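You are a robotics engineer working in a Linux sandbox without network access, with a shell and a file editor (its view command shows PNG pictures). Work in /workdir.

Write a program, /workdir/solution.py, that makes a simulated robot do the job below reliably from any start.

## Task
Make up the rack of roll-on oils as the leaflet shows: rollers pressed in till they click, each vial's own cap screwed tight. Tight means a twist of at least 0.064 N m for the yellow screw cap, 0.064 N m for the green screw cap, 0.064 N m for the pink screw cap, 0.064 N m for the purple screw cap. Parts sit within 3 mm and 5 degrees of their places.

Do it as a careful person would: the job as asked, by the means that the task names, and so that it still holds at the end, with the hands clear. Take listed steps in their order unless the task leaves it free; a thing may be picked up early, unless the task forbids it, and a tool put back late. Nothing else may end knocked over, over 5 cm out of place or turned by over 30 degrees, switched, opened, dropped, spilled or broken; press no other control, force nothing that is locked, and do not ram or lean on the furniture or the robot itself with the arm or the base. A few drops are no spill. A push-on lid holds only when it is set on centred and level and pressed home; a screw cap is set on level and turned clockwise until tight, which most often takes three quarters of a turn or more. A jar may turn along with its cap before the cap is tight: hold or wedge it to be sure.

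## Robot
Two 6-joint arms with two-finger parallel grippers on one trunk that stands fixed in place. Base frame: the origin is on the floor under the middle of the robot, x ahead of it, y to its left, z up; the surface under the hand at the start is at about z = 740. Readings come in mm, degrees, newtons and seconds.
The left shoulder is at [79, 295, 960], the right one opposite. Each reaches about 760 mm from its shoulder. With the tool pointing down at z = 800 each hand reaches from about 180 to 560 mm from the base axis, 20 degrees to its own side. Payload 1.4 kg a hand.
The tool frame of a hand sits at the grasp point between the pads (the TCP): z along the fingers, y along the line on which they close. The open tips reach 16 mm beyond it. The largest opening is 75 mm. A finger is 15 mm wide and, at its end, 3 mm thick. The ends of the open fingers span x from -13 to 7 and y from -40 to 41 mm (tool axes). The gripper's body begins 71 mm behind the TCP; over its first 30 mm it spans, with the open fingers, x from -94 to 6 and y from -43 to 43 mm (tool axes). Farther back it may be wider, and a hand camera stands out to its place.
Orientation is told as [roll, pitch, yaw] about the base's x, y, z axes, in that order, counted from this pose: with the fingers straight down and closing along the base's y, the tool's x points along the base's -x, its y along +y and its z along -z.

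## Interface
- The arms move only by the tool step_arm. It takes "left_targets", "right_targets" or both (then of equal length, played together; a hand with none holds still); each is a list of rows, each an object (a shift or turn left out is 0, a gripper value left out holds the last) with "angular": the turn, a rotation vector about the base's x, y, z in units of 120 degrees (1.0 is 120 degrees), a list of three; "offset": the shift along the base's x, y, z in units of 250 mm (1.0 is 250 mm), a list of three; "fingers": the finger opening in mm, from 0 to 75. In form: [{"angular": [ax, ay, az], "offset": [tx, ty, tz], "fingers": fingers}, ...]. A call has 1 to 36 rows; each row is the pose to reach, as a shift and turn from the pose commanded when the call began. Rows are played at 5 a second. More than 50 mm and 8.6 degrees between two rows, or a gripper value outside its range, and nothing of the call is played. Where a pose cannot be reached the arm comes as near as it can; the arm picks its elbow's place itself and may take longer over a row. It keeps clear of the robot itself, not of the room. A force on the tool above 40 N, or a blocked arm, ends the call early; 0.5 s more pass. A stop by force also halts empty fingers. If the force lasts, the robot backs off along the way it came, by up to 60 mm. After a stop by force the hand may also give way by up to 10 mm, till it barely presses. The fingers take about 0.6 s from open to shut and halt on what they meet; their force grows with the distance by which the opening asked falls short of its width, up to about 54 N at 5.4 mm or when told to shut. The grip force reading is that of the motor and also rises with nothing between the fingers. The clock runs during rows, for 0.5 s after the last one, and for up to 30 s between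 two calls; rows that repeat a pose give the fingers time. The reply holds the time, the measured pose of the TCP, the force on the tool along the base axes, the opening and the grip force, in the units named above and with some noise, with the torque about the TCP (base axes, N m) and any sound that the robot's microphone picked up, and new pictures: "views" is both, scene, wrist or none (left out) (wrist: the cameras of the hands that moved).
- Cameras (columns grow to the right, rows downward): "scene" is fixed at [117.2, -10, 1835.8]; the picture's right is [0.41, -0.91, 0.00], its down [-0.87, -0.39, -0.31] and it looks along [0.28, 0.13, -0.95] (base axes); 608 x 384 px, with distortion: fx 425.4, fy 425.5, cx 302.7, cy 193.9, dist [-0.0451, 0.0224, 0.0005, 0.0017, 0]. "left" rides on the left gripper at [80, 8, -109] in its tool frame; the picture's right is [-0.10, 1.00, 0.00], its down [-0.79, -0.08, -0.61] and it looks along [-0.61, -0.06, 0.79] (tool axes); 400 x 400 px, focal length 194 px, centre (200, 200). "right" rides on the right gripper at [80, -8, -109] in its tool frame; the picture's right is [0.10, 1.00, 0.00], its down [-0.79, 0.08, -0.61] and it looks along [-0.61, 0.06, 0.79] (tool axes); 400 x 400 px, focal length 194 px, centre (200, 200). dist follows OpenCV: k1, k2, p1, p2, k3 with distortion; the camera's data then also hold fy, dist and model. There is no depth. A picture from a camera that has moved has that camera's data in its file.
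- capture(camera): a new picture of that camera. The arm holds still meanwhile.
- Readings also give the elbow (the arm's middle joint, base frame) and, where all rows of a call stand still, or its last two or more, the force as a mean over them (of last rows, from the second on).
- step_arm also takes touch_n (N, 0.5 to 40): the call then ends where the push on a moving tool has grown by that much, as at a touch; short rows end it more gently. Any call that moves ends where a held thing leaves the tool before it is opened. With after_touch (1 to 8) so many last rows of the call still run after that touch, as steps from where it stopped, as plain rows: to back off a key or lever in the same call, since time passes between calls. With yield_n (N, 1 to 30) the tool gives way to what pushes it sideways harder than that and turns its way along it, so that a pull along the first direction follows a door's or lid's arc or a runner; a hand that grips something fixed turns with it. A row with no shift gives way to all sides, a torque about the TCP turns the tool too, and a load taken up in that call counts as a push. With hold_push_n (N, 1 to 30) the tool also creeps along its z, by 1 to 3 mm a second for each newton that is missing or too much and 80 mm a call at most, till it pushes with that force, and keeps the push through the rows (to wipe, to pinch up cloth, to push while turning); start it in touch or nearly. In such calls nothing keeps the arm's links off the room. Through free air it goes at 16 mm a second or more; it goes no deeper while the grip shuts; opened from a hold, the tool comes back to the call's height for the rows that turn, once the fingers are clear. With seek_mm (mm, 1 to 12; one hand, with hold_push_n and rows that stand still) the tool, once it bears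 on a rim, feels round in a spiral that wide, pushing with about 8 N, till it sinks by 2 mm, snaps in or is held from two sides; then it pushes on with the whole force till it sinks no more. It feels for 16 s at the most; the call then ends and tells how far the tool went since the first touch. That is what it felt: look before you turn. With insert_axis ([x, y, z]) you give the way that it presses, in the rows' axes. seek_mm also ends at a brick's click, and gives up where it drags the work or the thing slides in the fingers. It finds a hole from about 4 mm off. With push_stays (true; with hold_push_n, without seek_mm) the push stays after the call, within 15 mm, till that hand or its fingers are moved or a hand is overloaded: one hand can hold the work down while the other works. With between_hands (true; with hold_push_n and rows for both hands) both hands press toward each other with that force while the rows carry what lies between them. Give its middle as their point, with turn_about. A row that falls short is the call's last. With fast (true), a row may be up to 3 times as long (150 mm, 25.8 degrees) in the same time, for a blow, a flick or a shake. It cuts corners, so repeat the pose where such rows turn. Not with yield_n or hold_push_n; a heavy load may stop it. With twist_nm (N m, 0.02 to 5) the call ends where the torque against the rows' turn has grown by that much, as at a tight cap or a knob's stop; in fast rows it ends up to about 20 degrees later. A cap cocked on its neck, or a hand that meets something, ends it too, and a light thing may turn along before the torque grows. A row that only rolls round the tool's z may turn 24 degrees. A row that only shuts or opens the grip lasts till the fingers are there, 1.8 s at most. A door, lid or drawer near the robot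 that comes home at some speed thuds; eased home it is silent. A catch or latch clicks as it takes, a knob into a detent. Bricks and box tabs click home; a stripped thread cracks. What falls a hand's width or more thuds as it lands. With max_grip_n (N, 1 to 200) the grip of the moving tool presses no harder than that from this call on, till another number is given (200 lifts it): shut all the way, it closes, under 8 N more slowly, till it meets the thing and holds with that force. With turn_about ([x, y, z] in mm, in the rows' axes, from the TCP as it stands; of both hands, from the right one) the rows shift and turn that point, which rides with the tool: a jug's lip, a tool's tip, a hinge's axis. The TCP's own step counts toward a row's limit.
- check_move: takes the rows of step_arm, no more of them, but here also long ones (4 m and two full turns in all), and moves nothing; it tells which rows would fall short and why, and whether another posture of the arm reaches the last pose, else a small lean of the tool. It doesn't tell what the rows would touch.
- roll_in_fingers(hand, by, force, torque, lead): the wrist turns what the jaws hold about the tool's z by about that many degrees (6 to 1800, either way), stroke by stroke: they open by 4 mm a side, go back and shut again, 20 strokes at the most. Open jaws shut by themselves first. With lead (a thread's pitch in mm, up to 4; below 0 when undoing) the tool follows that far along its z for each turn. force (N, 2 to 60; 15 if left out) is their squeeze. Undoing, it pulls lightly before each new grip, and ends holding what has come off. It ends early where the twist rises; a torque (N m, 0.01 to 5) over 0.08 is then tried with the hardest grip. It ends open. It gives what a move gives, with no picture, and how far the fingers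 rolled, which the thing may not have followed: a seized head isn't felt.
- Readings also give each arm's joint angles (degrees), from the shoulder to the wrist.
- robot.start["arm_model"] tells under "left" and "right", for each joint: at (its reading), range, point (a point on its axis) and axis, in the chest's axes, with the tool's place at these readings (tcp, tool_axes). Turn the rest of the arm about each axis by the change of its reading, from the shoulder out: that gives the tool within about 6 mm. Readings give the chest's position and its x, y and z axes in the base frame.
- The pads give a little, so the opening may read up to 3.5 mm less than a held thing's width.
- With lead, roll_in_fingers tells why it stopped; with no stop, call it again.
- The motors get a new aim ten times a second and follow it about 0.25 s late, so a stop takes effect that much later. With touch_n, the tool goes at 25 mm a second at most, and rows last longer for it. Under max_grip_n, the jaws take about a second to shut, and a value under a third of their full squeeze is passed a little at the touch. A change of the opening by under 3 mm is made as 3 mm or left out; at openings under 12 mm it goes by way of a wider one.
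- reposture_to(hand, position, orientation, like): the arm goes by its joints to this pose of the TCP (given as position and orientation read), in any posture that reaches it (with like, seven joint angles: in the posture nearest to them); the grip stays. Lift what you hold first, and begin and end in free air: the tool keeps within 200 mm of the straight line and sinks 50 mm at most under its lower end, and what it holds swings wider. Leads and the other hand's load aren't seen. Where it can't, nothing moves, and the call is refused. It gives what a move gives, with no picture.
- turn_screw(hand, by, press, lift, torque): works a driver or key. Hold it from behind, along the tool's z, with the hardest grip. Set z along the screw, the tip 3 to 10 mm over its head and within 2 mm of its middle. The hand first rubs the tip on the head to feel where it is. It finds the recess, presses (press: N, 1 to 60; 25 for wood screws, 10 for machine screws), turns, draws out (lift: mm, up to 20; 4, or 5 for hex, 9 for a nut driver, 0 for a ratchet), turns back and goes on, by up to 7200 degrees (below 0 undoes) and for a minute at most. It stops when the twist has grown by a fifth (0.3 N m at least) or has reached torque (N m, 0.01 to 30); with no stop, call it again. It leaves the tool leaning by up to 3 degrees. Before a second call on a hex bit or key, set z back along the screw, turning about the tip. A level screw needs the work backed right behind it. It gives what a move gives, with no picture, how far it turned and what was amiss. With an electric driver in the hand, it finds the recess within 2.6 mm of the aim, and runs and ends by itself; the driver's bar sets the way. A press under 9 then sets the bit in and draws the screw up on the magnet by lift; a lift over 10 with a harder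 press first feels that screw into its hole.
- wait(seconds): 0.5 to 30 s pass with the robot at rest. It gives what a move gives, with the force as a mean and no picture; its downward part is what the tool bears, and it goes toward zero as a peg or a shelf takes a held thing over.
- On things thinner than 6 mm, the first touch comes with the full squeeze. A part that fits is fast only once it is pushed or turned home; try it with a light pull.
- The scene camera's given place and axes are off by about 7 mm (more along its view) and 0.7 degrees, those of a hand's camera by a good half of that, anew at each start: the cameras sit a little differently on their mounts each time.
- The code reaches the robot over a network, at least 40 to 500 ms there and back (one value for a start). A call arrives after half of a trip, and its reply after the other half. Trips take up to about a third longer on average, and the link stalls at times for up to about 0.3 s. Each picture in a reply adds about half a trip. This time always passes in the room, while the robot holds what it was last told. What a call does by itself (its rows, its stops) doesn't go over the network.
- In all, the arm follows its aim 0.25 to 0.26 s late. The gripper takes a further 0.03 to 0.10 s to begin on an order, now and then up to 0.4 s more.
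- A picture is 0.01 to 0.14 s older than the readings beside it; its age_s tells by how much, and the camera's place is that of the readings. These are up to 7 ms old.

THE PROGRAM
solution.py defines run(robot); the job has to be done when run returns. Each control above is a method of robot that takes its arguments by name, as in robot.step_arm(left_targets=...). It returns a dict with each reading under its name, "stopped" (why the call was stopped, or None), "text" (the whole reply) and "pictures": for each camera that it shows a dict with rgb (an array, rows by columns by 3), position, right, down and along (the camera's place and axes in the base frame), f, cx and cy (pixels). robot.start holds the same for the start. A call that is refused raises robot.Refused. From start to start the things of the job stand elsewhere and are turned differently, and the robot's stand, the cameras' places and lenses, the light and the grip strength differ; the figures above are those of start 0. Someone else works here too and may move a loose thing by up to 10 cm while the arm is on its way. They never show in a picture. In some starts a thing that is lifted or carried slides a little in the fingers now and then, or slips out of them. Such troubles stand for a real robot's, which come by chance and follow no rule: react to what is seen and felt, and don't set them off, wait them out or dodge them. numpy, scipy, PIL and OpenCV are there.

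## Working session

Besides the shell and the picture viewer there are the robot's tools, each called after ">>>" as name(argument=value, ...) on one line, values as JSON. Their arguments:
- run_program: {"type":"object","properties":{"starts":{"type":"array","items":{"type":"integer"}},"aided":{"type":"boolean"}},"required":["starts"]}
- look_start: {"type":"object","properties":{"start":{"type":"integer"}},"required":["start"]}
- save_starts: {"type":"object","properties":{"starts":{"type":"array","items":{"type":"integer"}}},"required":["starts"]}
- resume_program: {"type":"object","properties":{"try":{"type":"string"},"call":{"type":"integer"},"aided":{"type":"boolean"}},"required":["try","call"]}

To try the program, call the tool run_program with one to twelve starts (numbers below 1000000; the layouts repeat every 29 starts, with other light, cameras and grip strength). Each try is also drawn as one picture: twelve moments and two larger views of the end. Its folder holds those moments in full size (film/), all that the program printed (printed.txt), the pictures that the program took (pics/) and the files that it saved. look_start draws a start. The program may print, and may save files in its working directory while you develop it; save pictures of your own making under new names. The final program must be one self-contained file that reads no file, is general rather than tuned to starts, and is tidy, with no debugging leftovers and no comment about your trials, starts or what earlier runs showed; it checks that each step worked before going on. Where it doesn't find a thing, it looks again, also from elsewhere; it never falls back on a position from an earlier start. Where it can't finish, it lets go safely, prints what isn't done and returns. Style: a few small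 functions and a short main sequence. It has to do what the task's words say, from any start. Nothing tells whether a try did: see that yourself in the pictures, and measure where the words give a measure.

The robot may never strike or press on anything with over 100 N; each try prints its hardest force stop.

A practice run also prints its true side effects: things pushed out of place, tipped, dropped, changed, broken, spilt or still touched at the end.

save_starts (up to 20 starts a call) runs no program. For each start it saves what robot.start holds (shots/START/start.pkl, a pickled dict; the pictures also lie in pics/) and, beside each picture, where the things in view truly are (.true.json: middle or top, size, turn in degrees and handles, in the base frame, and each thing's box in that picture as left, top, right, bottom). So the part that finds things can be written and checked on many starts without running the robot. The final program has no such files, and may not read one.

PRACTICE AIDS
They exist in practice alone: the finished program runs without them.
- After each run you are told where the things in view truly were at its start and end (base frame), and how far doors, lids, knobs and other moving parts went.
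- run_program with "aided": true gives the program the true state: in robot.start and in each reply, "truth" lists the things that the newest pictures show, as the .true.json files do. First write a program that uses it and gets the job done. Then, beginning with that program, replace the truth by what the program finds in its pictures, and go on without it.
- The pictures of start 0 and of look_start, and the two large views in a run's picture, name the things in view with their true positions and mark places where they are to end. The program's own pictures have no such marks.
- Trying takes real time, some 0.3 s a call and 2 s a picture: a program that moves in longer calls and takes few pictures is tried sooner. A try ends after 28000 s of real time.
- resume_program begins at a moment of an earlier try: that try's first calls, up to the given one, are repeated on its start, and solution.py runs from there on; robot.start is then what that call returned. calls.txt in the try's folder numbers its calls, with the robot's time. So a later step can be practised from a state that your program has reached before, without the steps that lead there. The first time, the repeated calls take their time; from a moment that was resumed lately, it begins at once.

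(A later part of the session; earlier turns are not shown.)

View /workdir/view/a.png

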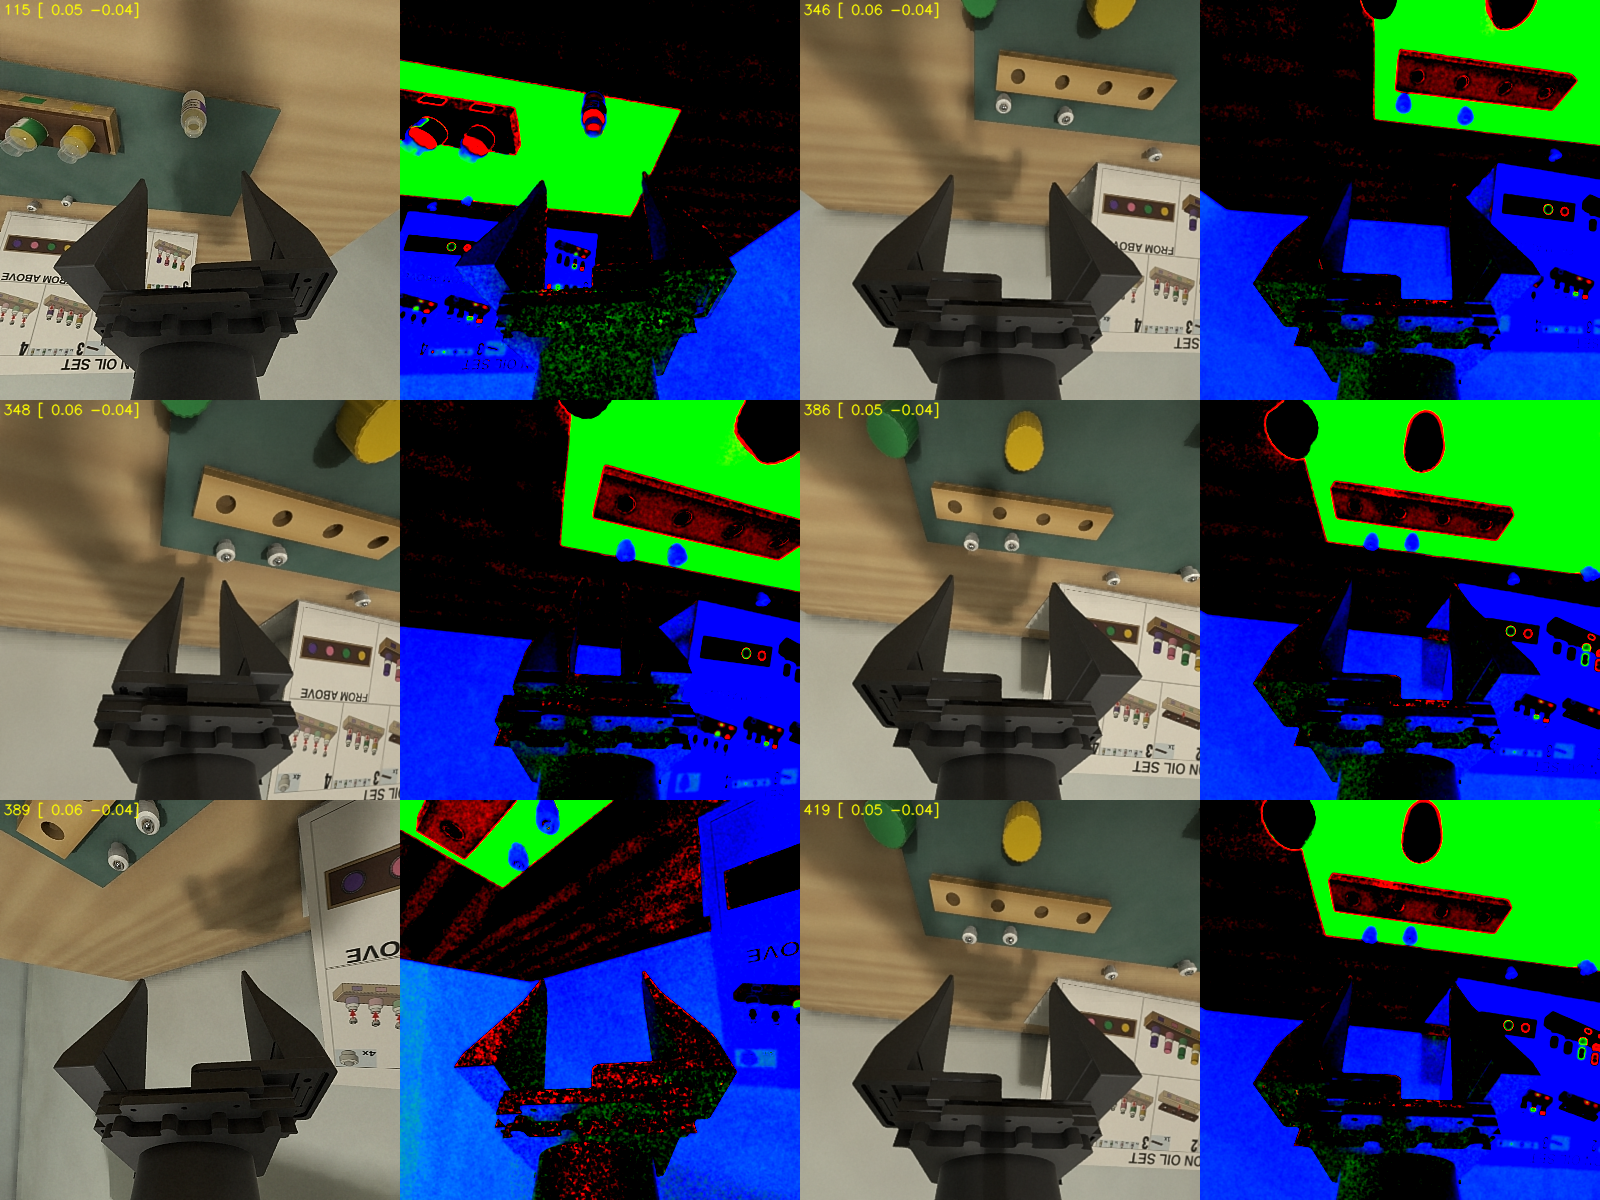

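```bash
cd /workdir; ls; ls dev dev/src runs; df -h /workdir | tail -1
```

```text
dev
pics
runs
shots
solution.py
start0
view
dev:
__pycache__
build.py
core.py
devhooks.py
errm.py
errm2.py
exp1.py
exp2.py
exp3.py
exp4.py
exp5.py
exp6.py
exp7.py
exp7b.py
exp8.py
exp9.py
exp9b.py
exp9c.py
fitpose.py
found.pkl
kin0.py
lg.py
lib.py
mech.py
mont.py
off.py
ov.py
poses.pkl
rp.py
sets.pkl
src
summ.py
survey.pkl
t1.py
t10.py
t11.py
t12.py
t13.py
t14.py
t15.py
t16.py
t17.py
t18.py
t19.py
t2.py
t20.py
t21.py
t22.py
t23.py
t24.py
t25.py
t26.py
t27.py
t28.py
t29.py
t3.py
t30.py
t31.py
t32.py
t33.py
t34.py
t35.py
t4.py
t5.py
t6.py
t7.py
t8.py
t9.py
trace.py

dev/src:
10_basics.py
20_arm_model.py
30_picture.py
40_calibration.py
50_arm.py
60_room.py
65_parts.py
68_plan.py
70_job.py
80_steps.py

runs:
002_start1
004_start0
005_start0
005_start13
005_start2
005_start29
006_start2
007_start0
008_start0
009_start0
010_start28
011_start0
011_start28
011_start7
012_start58
012_start61
012_start62
012_start64
012_start65
012_start66
012_start69
012_start74
012_start75
012_start78
012_start82
012_start85
013_start28
014_start28
015_start28
016_start28
017_start28
018_start28
019_start28
020_start28
021_start0
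021_start22
021_start28
/dev/vda        252G  2.4G   79G   3% /
```

```bash
cd /workdir/dev/src; wc -l *.py; cat 10_basics.py 20_arm_model.py 30_picture.py
```

```text
   88 10_basics.py
   79 20_arm_model.py
  122 30_picture.py
  318 40_calibration.py
  112 50_arm.py
  115 60_room.py
  193 65_parts.py
  158 68_plan.py
  267 70_job.py
  165 80_steps.py
 1617 total
"""Makes up the rack of roll-on oils. Units: mm, degrees, newtons. Poses are 4 x 4 matrices in the base frame."""
from contextlib import suppress
from copy import copy
from dataclasses import dataclass, replace
from functools import cache
from itertools import permutations

import cv2
import numpy as np

LEFT, RIGHT = 1, -1
HAND = {LEFT: 'left', RIGHT: 'right'}
COLOURS = ('yellow', 'green', 'pink', 'purple')
TABLE_Z, BOARD_Z = 740.0, 749.0
UP = np.array([0.0, 0.0, 1.0])

# Half length, half width, foot and top of the boxes. Their frames lie at z = 0, with x along the box.
BOXES = {'board': (340, 120, TABLE_Z, BOARD_Z), 'base': (119, 28, BOARD_Z, 777),
         'plate': (113, 23, BOARD_Z, 763), 'block': (88, 16, BOARD_Z, 762)}
SLOT_X = dict(zip(COLOURS, (-84.0, -28.0, 28.0, 84.0)))
FLOOR_Z, LEDGE_Z, RACK_TOP, BLOCK_FLOOR_Z, DOT_RADIUS = 755.0, 771.0, 785.0, 754.0, 11.0


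class Trouble(Exception):
    """A step did not work out."""


# ---------------------------------------------------------------- geometry

def unit(v):
    v = np.asarray(v, float)
    return v / (np.linalg.norm(v, axis=-1, keepdims=True) + 1e-12)


def turn(x=0.0, y=0.0, z=0.0):
    """The pose that turns by a rotation vector."""
    pose = np.eye(4)
    pose[:3, :3] = cv2.Rodrigues(np.radians([x, y, z], dtype=float))[0]
    return pose


def shift(x=0.0, y=0.0, z=0.0):
    pose = np.eye(4)
    pose[:3, 3] = x, y, z
    return pose


def inverse(pose):
    return np.linalg.inv(pose)


def carry(pose, points):
    return np.asarray(points, float) @ pose[:3, :3].T + pose[:3, 3]


def turn_between(start, end):
    """The rotation vector that takes one pose's axes to the other's."""
    return np.degrees(cv2.Rodrigues(end[:3, :3] @ start[:3, :3].T)[0].ravel())


def blend(start, end, share):
    pose = turn(*share * turn_between(start, end)) @ start
    pose[:3, 3] = start[:3, 3] + share * (end[:3, 3] - start[:3, 3])
    return pose


def about(point, pose):
    """A turn about a point instead of the origin."""
    return shift(*point) @ pose @ shift(*-np.asarray(point, float))


def ring(count):
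    angle = np.linspace(0, 2 * np.pi, count, endpoint=False)
    return np.c_[np.cos(angle), np.sin(angle), np.zeros(count)]


def ramp(value, zero, one):
    return np.clip((value - zero) / (one - zero), 0, 1)


FINGERS_DOWN = turn(y=180)


def tool_pose(position, heading, lean=0.0):
    """The tool at a position, its fingers leaning from straight down toward the heading."""
    return shift(*position) @ turn(z=heading) @ turn(y=-lean) @ FINGERS_DOWN


# ---------------------------------------------------------------- arm and gripper

JOINT_LOW = np.array([-148.0, -88, 18, -88, 2, -118])
JOINT_HIGH = np.array([173.0, 118, 175, 88, 178, 118])
LINKS = ((20, 0, 0), (0, 0, 264), (245, 0, 60), (0, 0, -74), (0, 0, 0), (-44, 0, -166.3))
WRIST_TO_TCP = np.array([44.0, 0, 166.3])

# A finger's thickness and the x of its back edge, by the distance from its tip. Its front face is flat.
TIP_Z, FINGER_FRONT = 14.5, 7.0
FINGER_DEPTH = (0, 4, 10, 16, 22, 30, 40, 55, 68, 82)
FINGER_THICK = (2, 2.7, 3.75, 4.8, 5.8, 7.6, 11, 17, 21, 24)
FINGER_BACK = (-8, -11.6, -17, -21, -24.7, -29.6, -36, -50, -70, -94)

FOCAL, CENTRE, PIXELS = 194.1, 199.5, 400


def shoulder(side):
    return np.array([60.0, 300.0 * side, 960.0])


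def forward(side, q):
    """The tool's pose at joint angles q, with each joint's point and axis."""
    axes = ((0, 0, -side), (0, 1, 0), (0, 1, 0), (0, 1, 0), (side, 0, 0), (0, 0, side))
    pose, joints = shift(*shoulder(side)), []
    for axis, angle, link in zip(np.array(axes, float), q - np.array([0, 0, 90, 90, 90, 0]), LINKS):
        joints.append((pose[:3, 3], pose[:3, :3] @ axis))
        pose = pose @ turn(*axis * angle) @ shift(*link)
    return pose @ FINGERS_DOWN, np.array(joints)


def backward(side, poses):
    """The joint angles of one or many poses; not a number where the arm is too short."""
    axes = poses[..., :3, :3]
    wrist = poses[..., :3, 3] - axes @ WRIST_TO_TCP - shoulder(side)
    swing = np.arctan2(wrist[..., 1], wrist[..., 0])
    cos, sin = np.cos(swing)[..., None], np.sin(swing)[..., None]
    flipped = axes * [-1, 1, -1]
    outward = cos * flipped[..., 0, :] + sin * flipped[..., 1, :]
    across = cos * flipped[..., 1, :] - sin * flipped[..., 0, :]
    pitch = np.arctan2(outward[..., 2], flipped[..., 2, 2])
    x = np.hypot(wrist[..., 0], wrist[..., 1]) - 20 + 74 * np.sin(pitch)
    z = wrist[..., 2] + 74 * np.cos(pitch)
    upper, fore = 264.0, np.hypot(245, 60)
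    with np.errstate(invalid='ignore'):
        bend = np.arccos((x * x + z * z - upper ** 2 - fore ** 2) / (2 * upper * fore))
    lift = np.arctan2(x, z) - np.arctan2(fore * np.sin(bend), upper + fore * np.cos(bend))
    elbow = bend + np.arctan2(60, 245)
    return np.degrees(np.stack([-side * swing, lift, elbow, pitch - lift - elbow + np.pi,
                                np.pi / 2 - side * np.arcsin(np.clip(across[..., 2], -1, 1)),
                                side * np.arctan2(across[..., 0], across[..., 1])], -1))


def weight_levers(side, q):
    """The lever of the hand's weight about each joint, in units of 100 mm."""
    tool, joints = forward(side, q)
    return (np.cross(carry(tool, (-44, 0, -106)) - joints[:, 0], -UP) * joints[:, 1]).sum(1) / 100


def camera_mount(side):
    """The hand camera in the tool's frame, by design: x to the picture's right, y down it, z along the view."""
    along = unit([-0.609, -0.0597 * side, 0.791])
    right = unit(np.cross([-0.787, -0.077 * side, -0.612], along))
    mount = shift(80, 8 * side, -109.5)
    mount[:3, :3] = np.c_[right, np.cross(along, right), along]
    return mount


def finger_corners(opening, depths=FINGER_DEPTH):
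    """The corners of both fingers' cross sections: finger, section, corner, xyz."""
    thick, back = np.interp(depths, FINGER_DEPTH, FINGER_THICK), np.interp(depths, FINGER_DEPTH, FINGER_BACK)
    one = np.array([[(x, opening / 2 + y, TIP_Z - d) for x, y in ((FINGER_FRONT, 0), (FINGER_FRONT, t), (b, t), (b, 0))]
                    for d, t, b in zip(depths, thick, back)])
    return np.array([one, one * [1, -1, 1]])


def box_corners(xs, ys, zs):
    return np.array([(x, y, z) for x in xs for y in ys for z in zs], float)


# ---------------------------------------------------------------- pictures

BOARD_CHROMA, GRIPPER_CHROMA = (-0.25, -0.13), (-0.045, -0.07)


def project(camera, points):
    """The pixels of points; those behind the camera land far outside the picture."""
    seen = (points - camera[:3, 3]) @ camera[:3, :3]
    return seen[..., :2] / np.maximum(seen[..., 2:], 1.0) * FOCAL + CENTRE


def on_level(camera, pixels, z):
    """Where the rays of pixels meet the height z."""
    pixels = np.asarray(pixels, float)
    rays = np.concatenate([(pixels - CENTRE) / FOCAL, np.ones_like(pixels[..., :1])], -1) @ camera[:3, :3].T
    return camera[:3, 3] + rays * (z - camera[2, 3]) / np.minimum(rays[..., 2:], -1e-3)


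def sample(image, pixels, outside=0.0):
    """An image's values at pixels, between the grid points too."""
    flat = pixels.reshape(-1, 2).astype(np.float32)
    rows = np.resize(flat, (len(flat) // 1024 + 1, 1024, 2))
    values = cv2.remap(image, rows, None, cv2.INTER_LINEAR, borderValue=(outside,) * 4)
    return values.reshape(-1, *image.shape[2:])[:len(flat)].reshape(*pixels.shape[:-1], *image.shape[2:])


def paint(mask, pixels):
    """Fills the convex hull of pixels."""
    hull = cv2.convexHull(np.round(np.clip(pixels.reshape(-1, 2), -2000, 2000) * 8).astype(np.int32))
    cv2.fillConvexPoly(mask, hull, 1, shift=3)


def grow(mask, by):
    return cv2.dilate(mask.astype(np.uint8), cv2.getStructuringElement(cv2.MORPH_ELLIPSE, (2 * by + 1,) * 2))


class Picture:
    """A hand camera's picture with its colour layers, each from 0 to 1."""

    def __init__(self, side, rgb, q, opening, cast):
        self.side, self.q, self.opening = side, q, opening
        self.rgb = rgb
        self.levers = weight_levers(side, q)
        self.camera = self.tool = self.free = None
        self.cast = colour_cast(rgb, cast)
        red, blue, self.light = chroma(rgb, self.cast)
        warmth, tint = red + 0.45 * blue, np.hypot(red + 0.03, blue + 0.08)
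        self.layers = {
            'board': ramp(red, -0.02, -0.14) * ramp(red, -0.6, -0.45) * ramp(blue, -0.5, -0.35) * ramp(blue, 0.17, 0.07),
            'wood': ramp(red, 0.02, 0.1) * ramp(blue, -0.14, -0.24) * ramp(warmth, 0.16, 0.1) * ramp(warmth, -0.25, -0.1),
            'plate': ramp(warmth, 0.07, 0.13) * ramp(warmth, 0.36, 0.28) * ramp(blue, -0.08, -0.16),
            'white': ramp(tint, 0.14, 0.05) * ramp(self.light, 3.8, 4.2),
            'oil': ramp(warmth, -0.04, -0.09) * ramp(blue, -0.18, -0.28) * ramp(red, -0.2, -0.1) * ramp(blue, -1.0, -0.75),
            'yellow': ramp(blue, -0.6, -0.95) * ramp(warmth, -0.08, -0.2) * ramp(red, -0.15, 0.0),
            'green': ramp(red + blue, -0.55, -0.9) * ramp(red, -0.05, -0.25),
            'pink': ramp(red + blue, 0.1, 0.38) * ramp(red - blue, 0.0, 0.15),
            'purple': ramp(blue, 0.02, 0.3) * ramp(blue - red, -0.1, 0.05),
            'dark': ramp(self.light, 4.5, 3.9) * ramp(tint, 0.3, 0.2)}
        self.layers['band'] = np.maximum.reduce([0.8 * self.layers['white'], *(self.layers[colour] for colour in COLOURS)])

    def place(self, tool, camera, margin=2):
        """Takes note of where the picture was taken and of which pixels the gripper leaves free."""
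        self.tool, self.camera = tool, camera
        hidden = np.zeros((PIXELS, PIXELS), np.uint8)
        for finger in project(camera, carry(tool, finger_corners(self.opening))):
            for section in range(len(finger) - 1):
                paint(hidden, finger[section:section + 2])
        paint(hidden, project(camera, carry(tool, box_corners((-94, 9), (-52, 52), (-64, -135)))))
        self.free = 1 - grow(hidden, margin).astype(np.float32)

    def without(self, bodies):
        """The same picture, with the outlines of bodies hidden too."""
        hidden, same = np.zeros((PIXELS, PIXELS), np.uint8), copy(self)
        for points in bodies:
            paint(hidden, project(self.camera, points))
        same.free = self.free * (1 - grow(hidden, 1))
        return same


def chroma(rgb, cast):
    """The logarithms of red over green, of blue over green and of the brightness, with the camera's cast taken out."""
    logs = np.log(cv2.GaussianBlur(rgb.astype(np.float32), (0, 0), 0.7) * np.exp([-cast[0], 0, -cast[1]], dtype=np.float32) + 6)
    return logs[..., 0] - logs[..., 1], logs[..., 2] - logs[..., 1], logs.mean(2)


def colour_cast(rgb, last):
    """The camera's colour cast: roughly from the grey gripper, then from the board if enough of it shows."""
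    gripper = rgb[310:395, 160:240].mean((0, 1)) + 0.1
    cast = rough = np.log(gripper[::2] / gripper[1]) - GRIPPER_CHROMA
    for radius in (0.11, 0.08, 0.06, 0.06):
        red, blue, light = chroma(rgb[:260:2, ::2], cast)
        off = np.dstack([red, blue])[light > 3.5] - BOARD_CHROMA
        near = off[np.linalg.norm(off, axis=1) < radius]
        if len(near) < 800:
            return rough if last is None else last
        cast = cast + near.mean(0)
    return cast


def exact_edges(picture, pixels, normals):
    """Where, near pixels, the colour is half way from one side's to the other's; and how much the sides differ."""
    steps = np.arange(-2.75, 2.8, 0.25)
    colours = sample(picture.rgb.astype(np.float32), pixels[:, None] + steps[:, None] * normals[:, None])
    first, last = colours[:, :3].mean(1, keepdims=True), colours[:, -3:].mean(1, keepdims=True)
    contrast = ((last - first) ** 2).sum(2)
    share = np.clip(((colours - first) * (last - first)).sum(2) / (contrast + 1), -0.2, 1.2)
    offset = np.clip(2.875 - 0.25 * share.sum(1), -1.5, 1.5)
    return pixels + offset[:, None] * normals, np.sqrt(contrast[:, 0])


def find_edges(picture, layer, pixels, normals, span):
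    """Looks along normals for where a layer rises. Gives the edges' pixels and which of them are sound."""
    steps = np.arange(-span - 3, span + 3.1, 0.5)
    sums = np.cumsum(sample(layer, pixels[:, None] + steps[:, None] * normals[:, None]), 1)
    rise = (sums[:, 12:] - sums[:, 6:-6] - sums[:, 6:-6] + sums[:, :-12]) / 6
    offsets = steps[6:-6] + 0.25
    best = np.argmax(rise - 0.25 * np.abs(offsets) / span, 1)
    edges, contrast = exact_edges(picture, pixels + offsets[best, None] * normals, normals)
    inside = ((edges > 3) & (edges < PIXELS - 4)).all(1)
    return edges, (rise[np.arange(len(best)), best] > 0.45) & (contrast > 15) & inside
```

```bash
cd /workdir/dev/src; cat 40_calibration.py 50_arm.py
```

```text
# ---------------------------------------------------------------- calibration

# Mean and spread of what makes the tool and its camera lie elsewhere than the motors say.
ARM_TERMS = {'zero': ([0] * 6, [0.7, 0.8, 0.8, 4, 2.5, 4]),
             'sag': ([0, 0.1, 0.05, 0.6, 0.5, 0], [0.001, 0.15, 0.15, 0.3, 0.3, 0.001]),
             'play': ([0] * 6, [0.12, 0.07, 0.07, 0.12, 0.12, 0.12]),
             'stand': ([0, 0, -4, 0, -0.7, 0], [15, 5, 10, 0.3, 0.5, 0.001]),
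             'tip': ([0] * 3, [1, 1, 3]),
             'mount': ([0] * 6, [4, 4, 5, 0.3, 0.3, 0.3])}
UNKNOWN_PLACE = (30.0, 30.0, 8.0)


@dataclass
class Edges:
    """Points on a thing's edges, in its own frame, with their direction and the way to the layer's side."""
    owner: str
    layer: str
    points: np.ndarray
    along: np.ndarray
    toward: np.ndarray


def straight_edges(owner, layer, segments, spacing):
    """Edges along segments, each given as start, end and the way to the layer's side."""
    rows = []
    for start, end, toward in segments:
        count = max(1, int(np.linalg.norm(end - start) / spacing))
        rows += [(start + (end - start) * (k + 0.5) / count, unit(end - start), toward) for k in range(count)]
    return Edges(owner, layer, *np.array(rows, float).transpose(1, 0, 2))


def box_edges(name, eye, plate_seated):
    """Where a box meets the board's colour, as seen from a point in the box's frame."""
    length, width, foot, top = BOXES[name]
    corners = np.array([(length, width, 0), (-length, width, 0), (-length, -width, 0), (length, -width, 0)], float)
    outward = np.array([(0, 1, 0), (-1, 0, 0), (0, -1, 0), (1, 0, 0)], float)
    ahead = ((eye - corners) * outward).sum(1)
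    faces_eye, segments = ahead > 0, []
    for k in range(4):
        level = UP * (foot if faces_eye[k] and name != 'board' else top)
        if name == 'base' and plate_seated:
            inset = (length, width, 0) @ np.abs(outward[k]) - (*BOXES['plate'][:2], 0) @ np.abs(outward[k])
            if -ahead[k] * (RACK_TOP - top) > inset * (eye[2] - top):
                level = UP * RACK_TOP - inset * outward[k]
        segments.append((corners[k] + level, corners[(k + 1) % 4] + level, outward[k] * (-1 if name == 'board' else 1)))
        if name != 'board' and faces_eye[k] != faces_eye[k - 1]:
            segments.append((corners[k] + UP * foot, corners[k] + UP * top, outward[k if faces_eye[k] else k - 1] * 1e-3
                             + outward[k - 1 if faces_eye[k] else k]))
    return straight_edges(name, 'board', segments, 9 if name == 'board' else 5)


def dot_edges(colour, eye):
    """The part of a coloured dot's rim that shows over the walls of the empty base."""
    outward = ring(12)
    points = np.array([SLOT_X[colour], 0, FLOOR_Z]) + DOT_RADIUS * outward
    at_rim = points + (eye - points) * (BOXES['base'][3] - FLOOR_Z) / (eye[2] - FLOOR_Z)
    shown = (np.abs(at_rim[:, :2]) < (102, 20)).all(1)
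    return Edges('base', colour, points[shown], np.cross(UP, outward)[shown], -outward[shown])


def finger_edges(opening):
    """The outline of the open fingers' ends, as their own camera sees it."""
    segments = []
    for sign, finger in zip((1, -1), finger_corners(opening, FINGER_DEPTH[:6]) + [0, 0, 0]):
        inward, gap = np.array([0.0, -sign, 0]), np.array([0, 0.3 * sign, 0])
        segments += [(a[1], b[1], inward) for a, b in zip(finger, finger[1:])]
        segments += [(a[3] + gap, b[3] + gap, -inward) for a, b in zip(finger, finger[1:])]
        segments += [(finger[0, 0] + gap, finger[0, 3] + gap, -inward), (finger[0, 0], finger[0, 1], -UP)]
    return straight_edges('tool', 'dark', segments, 2)


class Calibration:
    """A Kalman filter on both arms' errors and on the places of the boxes, fed with the edges in pictures."""

    def __init__(self):
        terms = {(side, name): term for side in HAND for name, term in ARM_TERMS.items()}
        terms.update({name: ([0, 0, 0], UNKNOWN_PLACE) for name in BOXES})
        ends = np.cumsum([len(mean) for mean, _ in terms.values()])
        self.index = {key: np.arange(end - len(terms[key][0]), end) for key, end in zip(terms, ends)}
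        self.state = np.concatenate([mean for mean, _ in terms.values()]).astype(float)
        self.covariance = np.diag(np.concatenate([spread for _, spread in terms.values()]) ** 2)
        self.last_q = {}
        self.boxes = set()
        self.plate_seated = False

    def stand(self, side, state):
        error = state[self.index[side, 'stand']]
        return shift(*shoulder(side) + error[:3]) @ turn(*error[3:]) @ shift(*-shoulder(side))

    def joint_errors(self, side, levers, state):
        return state[self.index[side, 'zero']] + state[self.index[side, 'play']] + state[self.index[side, 'sag']] * levers

    def tool(self, side, q, levers=None, state=None):
        """The tool's true pose at the readings q."""
        state = self.state if state is None else state
        levers = weight_levers(side, q) if levers is None else levers
        pose = forward(side, q + self.joint_errors(side, levers, state))[0]
        return self.stand(side, state) @ pose @ shift(*state[self.index[side, 'tip']])

    def mount(self, side, state=None):
        error = (self.state if state is None else state)[self.index[side, 'mount']]
        return shift(*error[:3]) @ turn(*error[3:]) @ camera_mount(side)

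    def true_joints(self, side, poses):
        return backward(side, inverse(self.stand(side, self.state)) @ poses @ shift(*-self.state[self.index[side, 'tip']]))

    def readings(self, side, pose):
        """The readings at which the tool truly has this pose."""
        q = self.true_joints(side, pose)
        if np.isnan(q).any():
            raise Trouble('a pose is out of reach')
        first = q - self.joint_errors(side, weight_levers(side, q), self.state)
        return q - self.joint_errors(side, weight_levers(side, first), self.state)

    def leeway(self, side, poses):
        """How many degrees each pose keeps from the nearest end of a joint; below 0 out of reach."""
        true = self.true_joints(side, poses)
        read = true - self.state[self.index[side, 'zero']]
        room = np.minimum(np.minimum(true, read) - JOINT_LOW, JOINT_HIGH - np.maximum(true, read))
        return np.nan_to_num(room.min(-1), nan=-90.0)

    def box(self, name, state=None):
        x, y, heading = (self.state if state is None else state)[self.index[name]]
        return shift(x, y) @ turn(z=heading)

    def set_box(self, name, place, spread=(5, 5, 2)):
        """Starts afresh with a box at x, y and heading."""
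        index = self.index[name]
        self.state[index] = place
        self.covariance[index, :] = self.covariance[:, index] = 0
        self.covariance[index, index] = np.square(spread)
        self.boxes.add(name)

    def loosen(self, name, spread):
        self.covariance[self.index[name], self.index[name]] += np.square(spread)

    def moved(self, side, q):
        """The joints' play is forgotten as the arm moves on."""
        travel = np.abs(q - self.last_q.get(side, q + 90))
        kept = np.ones(len(self.state))
        index = self.index[side, 'play']
        kept[index] = np.exp(-travel / 2 - travel.max() / 30)
        self.state *= kept
        self.covariance *= np.outer(kept, kept)
        self.covariance[index, index] += (1 - kept[index] ** 2) * np.square(ARM_TERMS['play'][1])
        self.last_q[side] = q

    def place(self, picture, margin=2):
        tool = self.tool(picture.side, picture.q, picture.levers)
        picture.place(tool, tool @ self.mount(picture.side), margin)

    def views(self, picture, owners, state):
        """The picture's camera in the frame of each owner."""
        mount = self.mount(picture.side, state)
        camera = self.tool(picture.side, picture.q, picture.levers, state) @ mount
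        return {owner: mount if owner == 'tool' else inverse(self.box(owner, state)) @ camera for owner in owners}

    def match(self, picture, owners, span):
        """For each owner: its edge points that were found in the picture, their pixels and normals."""
        views, matches = self.views(picture, owners, self.state), []
        for owner, view in views.items():
            eye = view[:3, 3]
            groups = [finger_edges(picture.opening) if owner == 'tool' else box_edges(owner, eye, self.plate_seated)]
            if owner == 'base' and not self.plate_seated:
                groups += [dot_edges(colour, eye) for colour in COLOURS]
            for edges in groups:
                pixels = project(view, edges.points)
                shown = ((pixels > 4) & (pixels < PIXELS - 5)).all(1)
                if shown.sum() < 2:
                    continue
                points, pixels = edges.points[shown], pixels[shown]
                normals = unit(project(view, points + 0.1 * edges.along[shown]) - pixels) @ [[0, -1], [1, 0]]
                normals *= np.sign(((project(view, points + 0.1 * edges.toward[shown]) - pixels) * normals).sum(1))[:, None]
                found, sound = find_edges(picture, picture.layers[edges.layer], pixels, normals, span)
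                if owner != 'tool':
                    sound &= sample(picture.free, found) > 0.99
                matches.append((owner, points[sound], found[sound], normals[sound]))
        return matches

    def misfit(self, picture, matches, state):
        views = self.views(picture, {owner for owner, *_ in matches}, state)
        return np.concatenate([np.zeros(0)] + [((project(views[owner], points) - found) * normals).sum(1)
                                               for owner, points, found, normals in matches])

    def solve(self, prior, measures, scale):
        """One robust Gauss-Newton step on measures, each a function of the state and the indices that it uses."""
        information = np.linalg.inv(self.covariance)
        gradient = information @ (self.state - prior)
        for measure, used in measures:
            misfit = measure(self.state)
            slopes = np.array([measure(self.state + 1e-3 * np.eye(len(self.state))[k]) - misfit for k in used]) * 1e3
            weighted = slopes / (1 + (misfit / scale) ** 2) ** 2 / (2 * scale) ** 2
            information[np.ix_(used, used)] += weighted @ slopes.T
            gradient[used] += weighted @ misfit
        self.state = self.state - np.linalg.solve(information, gradient)
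        return np.linalg.inv(information)

    def used(self, side, owners):
        return np.concatenate([self.index[side, name] for name in ARM_TERMS] + [self.index[o] for o in owners if o != 'tool'])

    def learn(self, picture, owners, spans=(6, 3, 2)):
        """Takes in a picture. Tells for each box how many edge points fit along its sides and at its ends."""
        self.moved(picture.side, picture.q)
        prior = self.state.copy()
        for span in spans:
            self.place(picture, int(span / 2) + 2)
            matches = self.match(picture, owners, span)
            measure = (lambda state: self.misfit(picture, matches, state), self.used(picture.side, owners))
            covariance = self.solve(prior, [measure], span / 3)
        self.covariance = (covariance + covariance.T) / 2
        self.place(picture)
        support = {name: np.zeros(2) for name in BOXES}
        for match in matches:
            if match[0] in BOXES:
                at_end = np.abs(match[1][np.abs(self.misfit(picture, [match], self.state)) < 1, 0]) > BOXES[match[0]][0] - 8
                support[match[0]] += (~at_end).sum(), at_end.sum()
        return support

    def find_board(self, pictures):
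        """A first rough calibration that lays the green area's outline in all pictures on one rectangle."""
        for picture in pictures:
            self.place(picture, 12)
        green, wood = (mosaic(pictures, BOARD_Z, layer) for layer in ('board', 'wood'))
        place, score = best_place([(green - wood, patch(340, 120)), (wood - green, patch(380, 160) - patch(340, 120))],
                                  range(-105, -74, 3))
        if score < 0.5:
            raise Trouble('the board is not in view')
        self.set_box('board', place, UNKNOWN_PLACE)
        outlines = [board_outline(picture, self.box('board')) for picture in pictures]

        def off_outline(picture, outline):
            def measure(state):
                points = on_level(self.views(picture, ['board'], state)['board'], outline, BOARD_Z)
                return (np.abs(points[:, :2]) - BOXES['board'][:2]).max(1)
            return measure, self.used(picture.side, ['board'])

        prior = self.state.copy()
        for scale in (40, 25, 15, 8, 5, 3, 2):
            self.solve(prior, [off_outline(p, o) for p, o in zip(pictures, outlines)], scale)


def board_outline(picture, board):
    """Pixels on the outer border of the board's colour."""
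    green = cv2.morphologyEx(((picture.layers['board'] > 0.5) * picture.free).astype(np.uint8), cv2.MORPH_OPEN, np.ones((5, 5)))
    contours = [c[:, 0] for c in cv2.findContours(green, cv2.RETR_EXTERNAL, cv2.CHAIN_APPROX_NONE)[0] if cv2.contourArea(c) > 400]
    view = inverse(board) @ picture.camera
    contours = [c for c in contours if (np.abs(on_level(view, c, BOARD_Z)[:, :2]) < (400, 180)).all(1).mean() > 0.8]
    if not contours:
        return np.zeros((0, 2))
    pixels = np.concatenate(contours)
    hull = np.zeros_like(green)
    paint(hull, pixels)
    outer = grow(1 - hull, 2) * (1 - grow(np.pad(1 - picture.free[1:-1, 1:-1], 1, constant_values=1), 4))
    return pixels[outer[pixels[:, 1], pixels[:, 0]] > 0][::4].astype(float)


# ---------------------------------------------------------------- finding the boxes

CELL = 3.0
GRID = np.stack(np.meshgrid(np.arange(180, 800, CELL), np.arange(-560, 700, CELL)), -1)


def mosaic(pictures, z, layer):
    """A layer as it would look from above if all lay at the height z; near and steep views count most."""
    points = np.dstack([GRID, np.full(GRID.shape[:2], z)])
    total, weights = 0, 0.02
    for picture in pictures:
        pixels = project(picture.camera, points)
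        weight = sample(picture.free, pixels) * unit(picture.camera[:3, 3] - points)[..., 2] ** 4
        total, weights = total + weight * sample(picture.layers[layer], pixels), weights + weight
    return (total / weights).astype(np.float32)


def patch(half_length, half_width, x=0.0):
    """A rectangle on a square grid, with its length along the columns."""
    along, across = np.meshgrid(*[np.arange(-135, 136) * CELL] * 2)
    return (ramp(np.abs(along - x) - half_length, 1.5, -1.5) * ramp(np.abs(across) - half_width, 1.5, -1.5)).astype(np.float32)


def best_place(pairs, headings, allowed=True):
    """The x, y and heading at which mosaics have the highest means over their patches, and the sum of these means."""
    reach = 1 + int(max(np.hypot(*(np.argwhere(shape) - 135).T).max() for _, shape in pairs))
    best = (None, -np.inf)
    for heading in headings:
        matrix = cv2.getRotationMatrix2D((135, 135), -heading, 1) + [[0, 0, reach - 135]] * 2
        score = sum(cv2.filter2D(image, -1, cv2.warpAffine(shape, matrix, (2 * reach + 1,) * 2) / shape.sum(),
                                 borderType=cv2.BORDER_CONSTANT) for image, shape in pairs)
        cell = np.unravel_index(np.argmax(np.where(allowed, score, -9)), score.shape)
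        if score[cell] > best[1]:
            best = ((*GRID[cell], heading), score[cell])
    return best


def search_box(calibration, name, pictures):
    """The rough place of the base, the plate or the block, and how well the pictures agree with it."""
    length, width, foot, top = BOXES[name]
    level = 0.4 * foot + 0.6 * top
    green, own = mosaic(pictures, level, 'board'), mosaic(pictures, level, 'plate' if name == 'plate' else 'wood')
    pairs = [(own - green, patch(length, width)), (0.5 * green - 0.5 * own, patch(length + 14, width + 14) - patch(length + 3, width + 3))]
    headings = np.arange(0, 180, 4)
    if name == 'base' and calibration.plate_seated:
        pairs.append((mosaic(pictures, RACK_TOP, 'plate'), patch(*BOXES['plate'][:2])))
        headings = headings - 88 + calibration.state[calibration.index['base'][2]]
    elif name == 'base':
        pairs += [(0.5 * mosaic(pictures, FLOOR_Z, colour), patch(10, 10, x)) for colour, x in SLOT_X.items()]
        headings = np.arange(0, 360, 4)
    on_board = carry(inverse(calibration.box('board')), np.dstack([GRID, GRID[..., 0]]))
    return best_place(pairs, headings, (np.abs(on_board[..., :2]) < (350, 140)).all(-1))


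def search_leaflet(pictures):
    """The frame of the leaflet's foot, with y toward its back."""
    white, wood = (mosaic(pictures, TABLE_Z + 2, layer) for layer in ('white', 'wood'))
    behind, before = (np.roll(patch(LEAFLET_HALF_WIDTH, 12), rows, 0) for rows in (4, -4))
    x, y, heading = best_place([(white - wood, behind), (wood - white, before)], np.arange(-110, -69, 1.5), GRID[..., 0] > 600)[0]
    return shift(x, y) @ turn(z=heading)


# ---------------------------------------------------------------- moving an arm

STIFFNESS = np.radians([80.0, 80, 80, 10, 10, 10])
SHAKE = np.array([0.45, 1.1, -1.1, 0.6, 0.55, 0.6])
PARKED = {side: tool_pose((230, 500 * side, 960), 50 * side) for side in HAND}


def joint_path(side, corners, step=35):
    """Even steps of the joints from the first corner through the others, each short enough for a row."""
    path = []
    for start, end in zip(corners, corners[1:]):
        poses = [forward(side, q)[0] for q in np.linspace(start, end, 5)]
        longest = max(max(np.linalg.norm(b[:3, 3] - a[:3, 3]) / step, np.linalg.norm(turn_between(a, b)) / 7.5)
                      for a, b in zip(poses, poses[1:]))
        path += list(np.linspace(start, end, int(4 * longest) + 2)[1:])
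    return path


def between(poses, step, degrees=5.0):
    """Even steps on straight lines from the first pose through the others."""
    steps = []
    for start, end in zip(poses, poses[1:]):
        count = int(max(np.linalg.norm(end[:3, 3] - start[:3, 3]) / step, np.linalg.norm(turn_between(start, end)) / degrees)) + 1
        steps += [blend(start, end, k / count) for k in range(1, count + 1)]
    return steps


def shaken(path, strength=0.6, fading=8):
    """A path with a slight shaking that keeps the joints from sticking, and that dies away at the path's end."""
    rows = [*path, *[path[-1]] * fading]
    shares = [strength] * len(path) + list(np.linspace(0, 0.8, fading)[::-1])
    return [q + SHAKE * share * (-1) ** k for k, (q, share) in enumerate(zip(rows, shares))]


def bearing_down(calibration, side, pose, force, point):
    """The aim at which the soft joints keep the tool at a pose while a point of it pushes down with a force."""
    q = calibration.readings(side, pose)
    tool, joints = forward(side, calibration.true_joints(side, pose))
    return q - np.cross(joints[:, 1], carry(tool, point) - joints[:, 0])[:, 2] * force / 1000 / STIFFNESS


class Arm:
    """Takes true poses, sends the rows that lead there and keeps the newest readings."""

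    def __init__(self, robot, side, calibration):
        self.robot, self.side, self.name, self.calibration = robot, side, HAND[side], calibration
        self.cast, self.heard = None, ''
        self.reposture(PARKED[side])

    def reposture(self, read):
        """Goes to a pose as the motors read it, which also makes sure of where the arm aims."""
        axes = (read @ FINGERS_DOWN)[:3, :3]
        angles = np.degrees([np.arctan2(axes[2, 1], axes[2, 2]), -np.arcsin(axes[2, 0]), np.arctan2(axes[1, 0], axes[0, 0])])
        self.note(self.robot.reposture_to(hand=self.name, position=read[:3, 3].tolist(), orientation=angles.tolist()))
        self.aim = backward(self.side, read)

    def note(self, reply):
        roll, pitch, yaw = reply[f'{self.name}_orientation']
        read = shift(*reply[f'{self.name}_position']) @ turn(z=yaw) @ turn(y=pitch) @ turn(x=roll) @ FINGERS_DOWN
        self.q = backward(self.side, read)
        if np.isnan(self.q).any():
            self.q = np.delete(reply[f'{self.name}_joint angles'], 2)
        self.opening = reply[f'{self.name}_grip_width']
        self.heard += str(reply.get('heard') or '')
        self.reply = reply

    @property
    def tool(self):
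        return self.calibration.tool(self.side, self.q)

    def play(self, path, fingers=None, **options):
        """Plays joint angles as rows."""
        for first in range(0, len(path), 36):
            start, part = forward(self.side, self.aim)[0], path[first:first + 36]
            rows = [{'offset': list((pose[:3, 3] - start[:3, 3]) / 250), 'angular': list(turn_between(start, pose) / 120),
                     **({} if fingers is None else {'fingers': float(fingers)})}
                    for pose in (forward(self.side, q)[0] for q in part)]
            self.note(self.robot.step_arm(**{f'{self.name}_targets': rows}, **options))
            self.aim = part[-1]
            if self.reply['stopped'] or 'the measured one' in self.reply['text']:
                self.aim = self.q
                raise Trouble(f"the {self.name} arm was stopped: {self.reply['stopped'] or 'out of reach'}")

    def through(self, poses, step, degrees=5.0):
        """The joints' path on straight lines from where the arm aims through poses."""
        start = self.calibration.tool(self.side, self.aim)
        return [self.calibration.readings(self.side, pose) for pose in between([start, *poses], step, degrees)]

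    def slide(self, pose, step=12, fingers=None):
        path = self.through([pose], step)
        self.play(path + path[-1:], fingers)

    def ease(self, pose, step=6, fingers=None):
        """Goes straight to a pose and comes to rest right there. Tells how far above it the tool has stayed."""
        self.play(shaken(self.through([pose], step)), fingers)
        return self.tool[2, 3] - pose[2, 3]

    def press(self, pose, force, point, rows=4):
        aim = bearing_down(self.calibration, self.side, pose, force, point)
        self.play(shaken(list(np.linspace(self.aim, aim, rows + 1)[1:]), 0.5, 4))

    def grip(self, opening, force=200, rows=3):
        self.play([self.aim] * rows, min(opening, 75), max_grip_n=force)

    def picture(self):
        reply = self.robot.capture(camera=self.name)
        picture = Picture(self.side, reply['pictures'][self.name]['rgb'], self.q, self.opening, self.cast)
        self.cast = picture.cast
        self.calibration.place(picture)
        return picture
```

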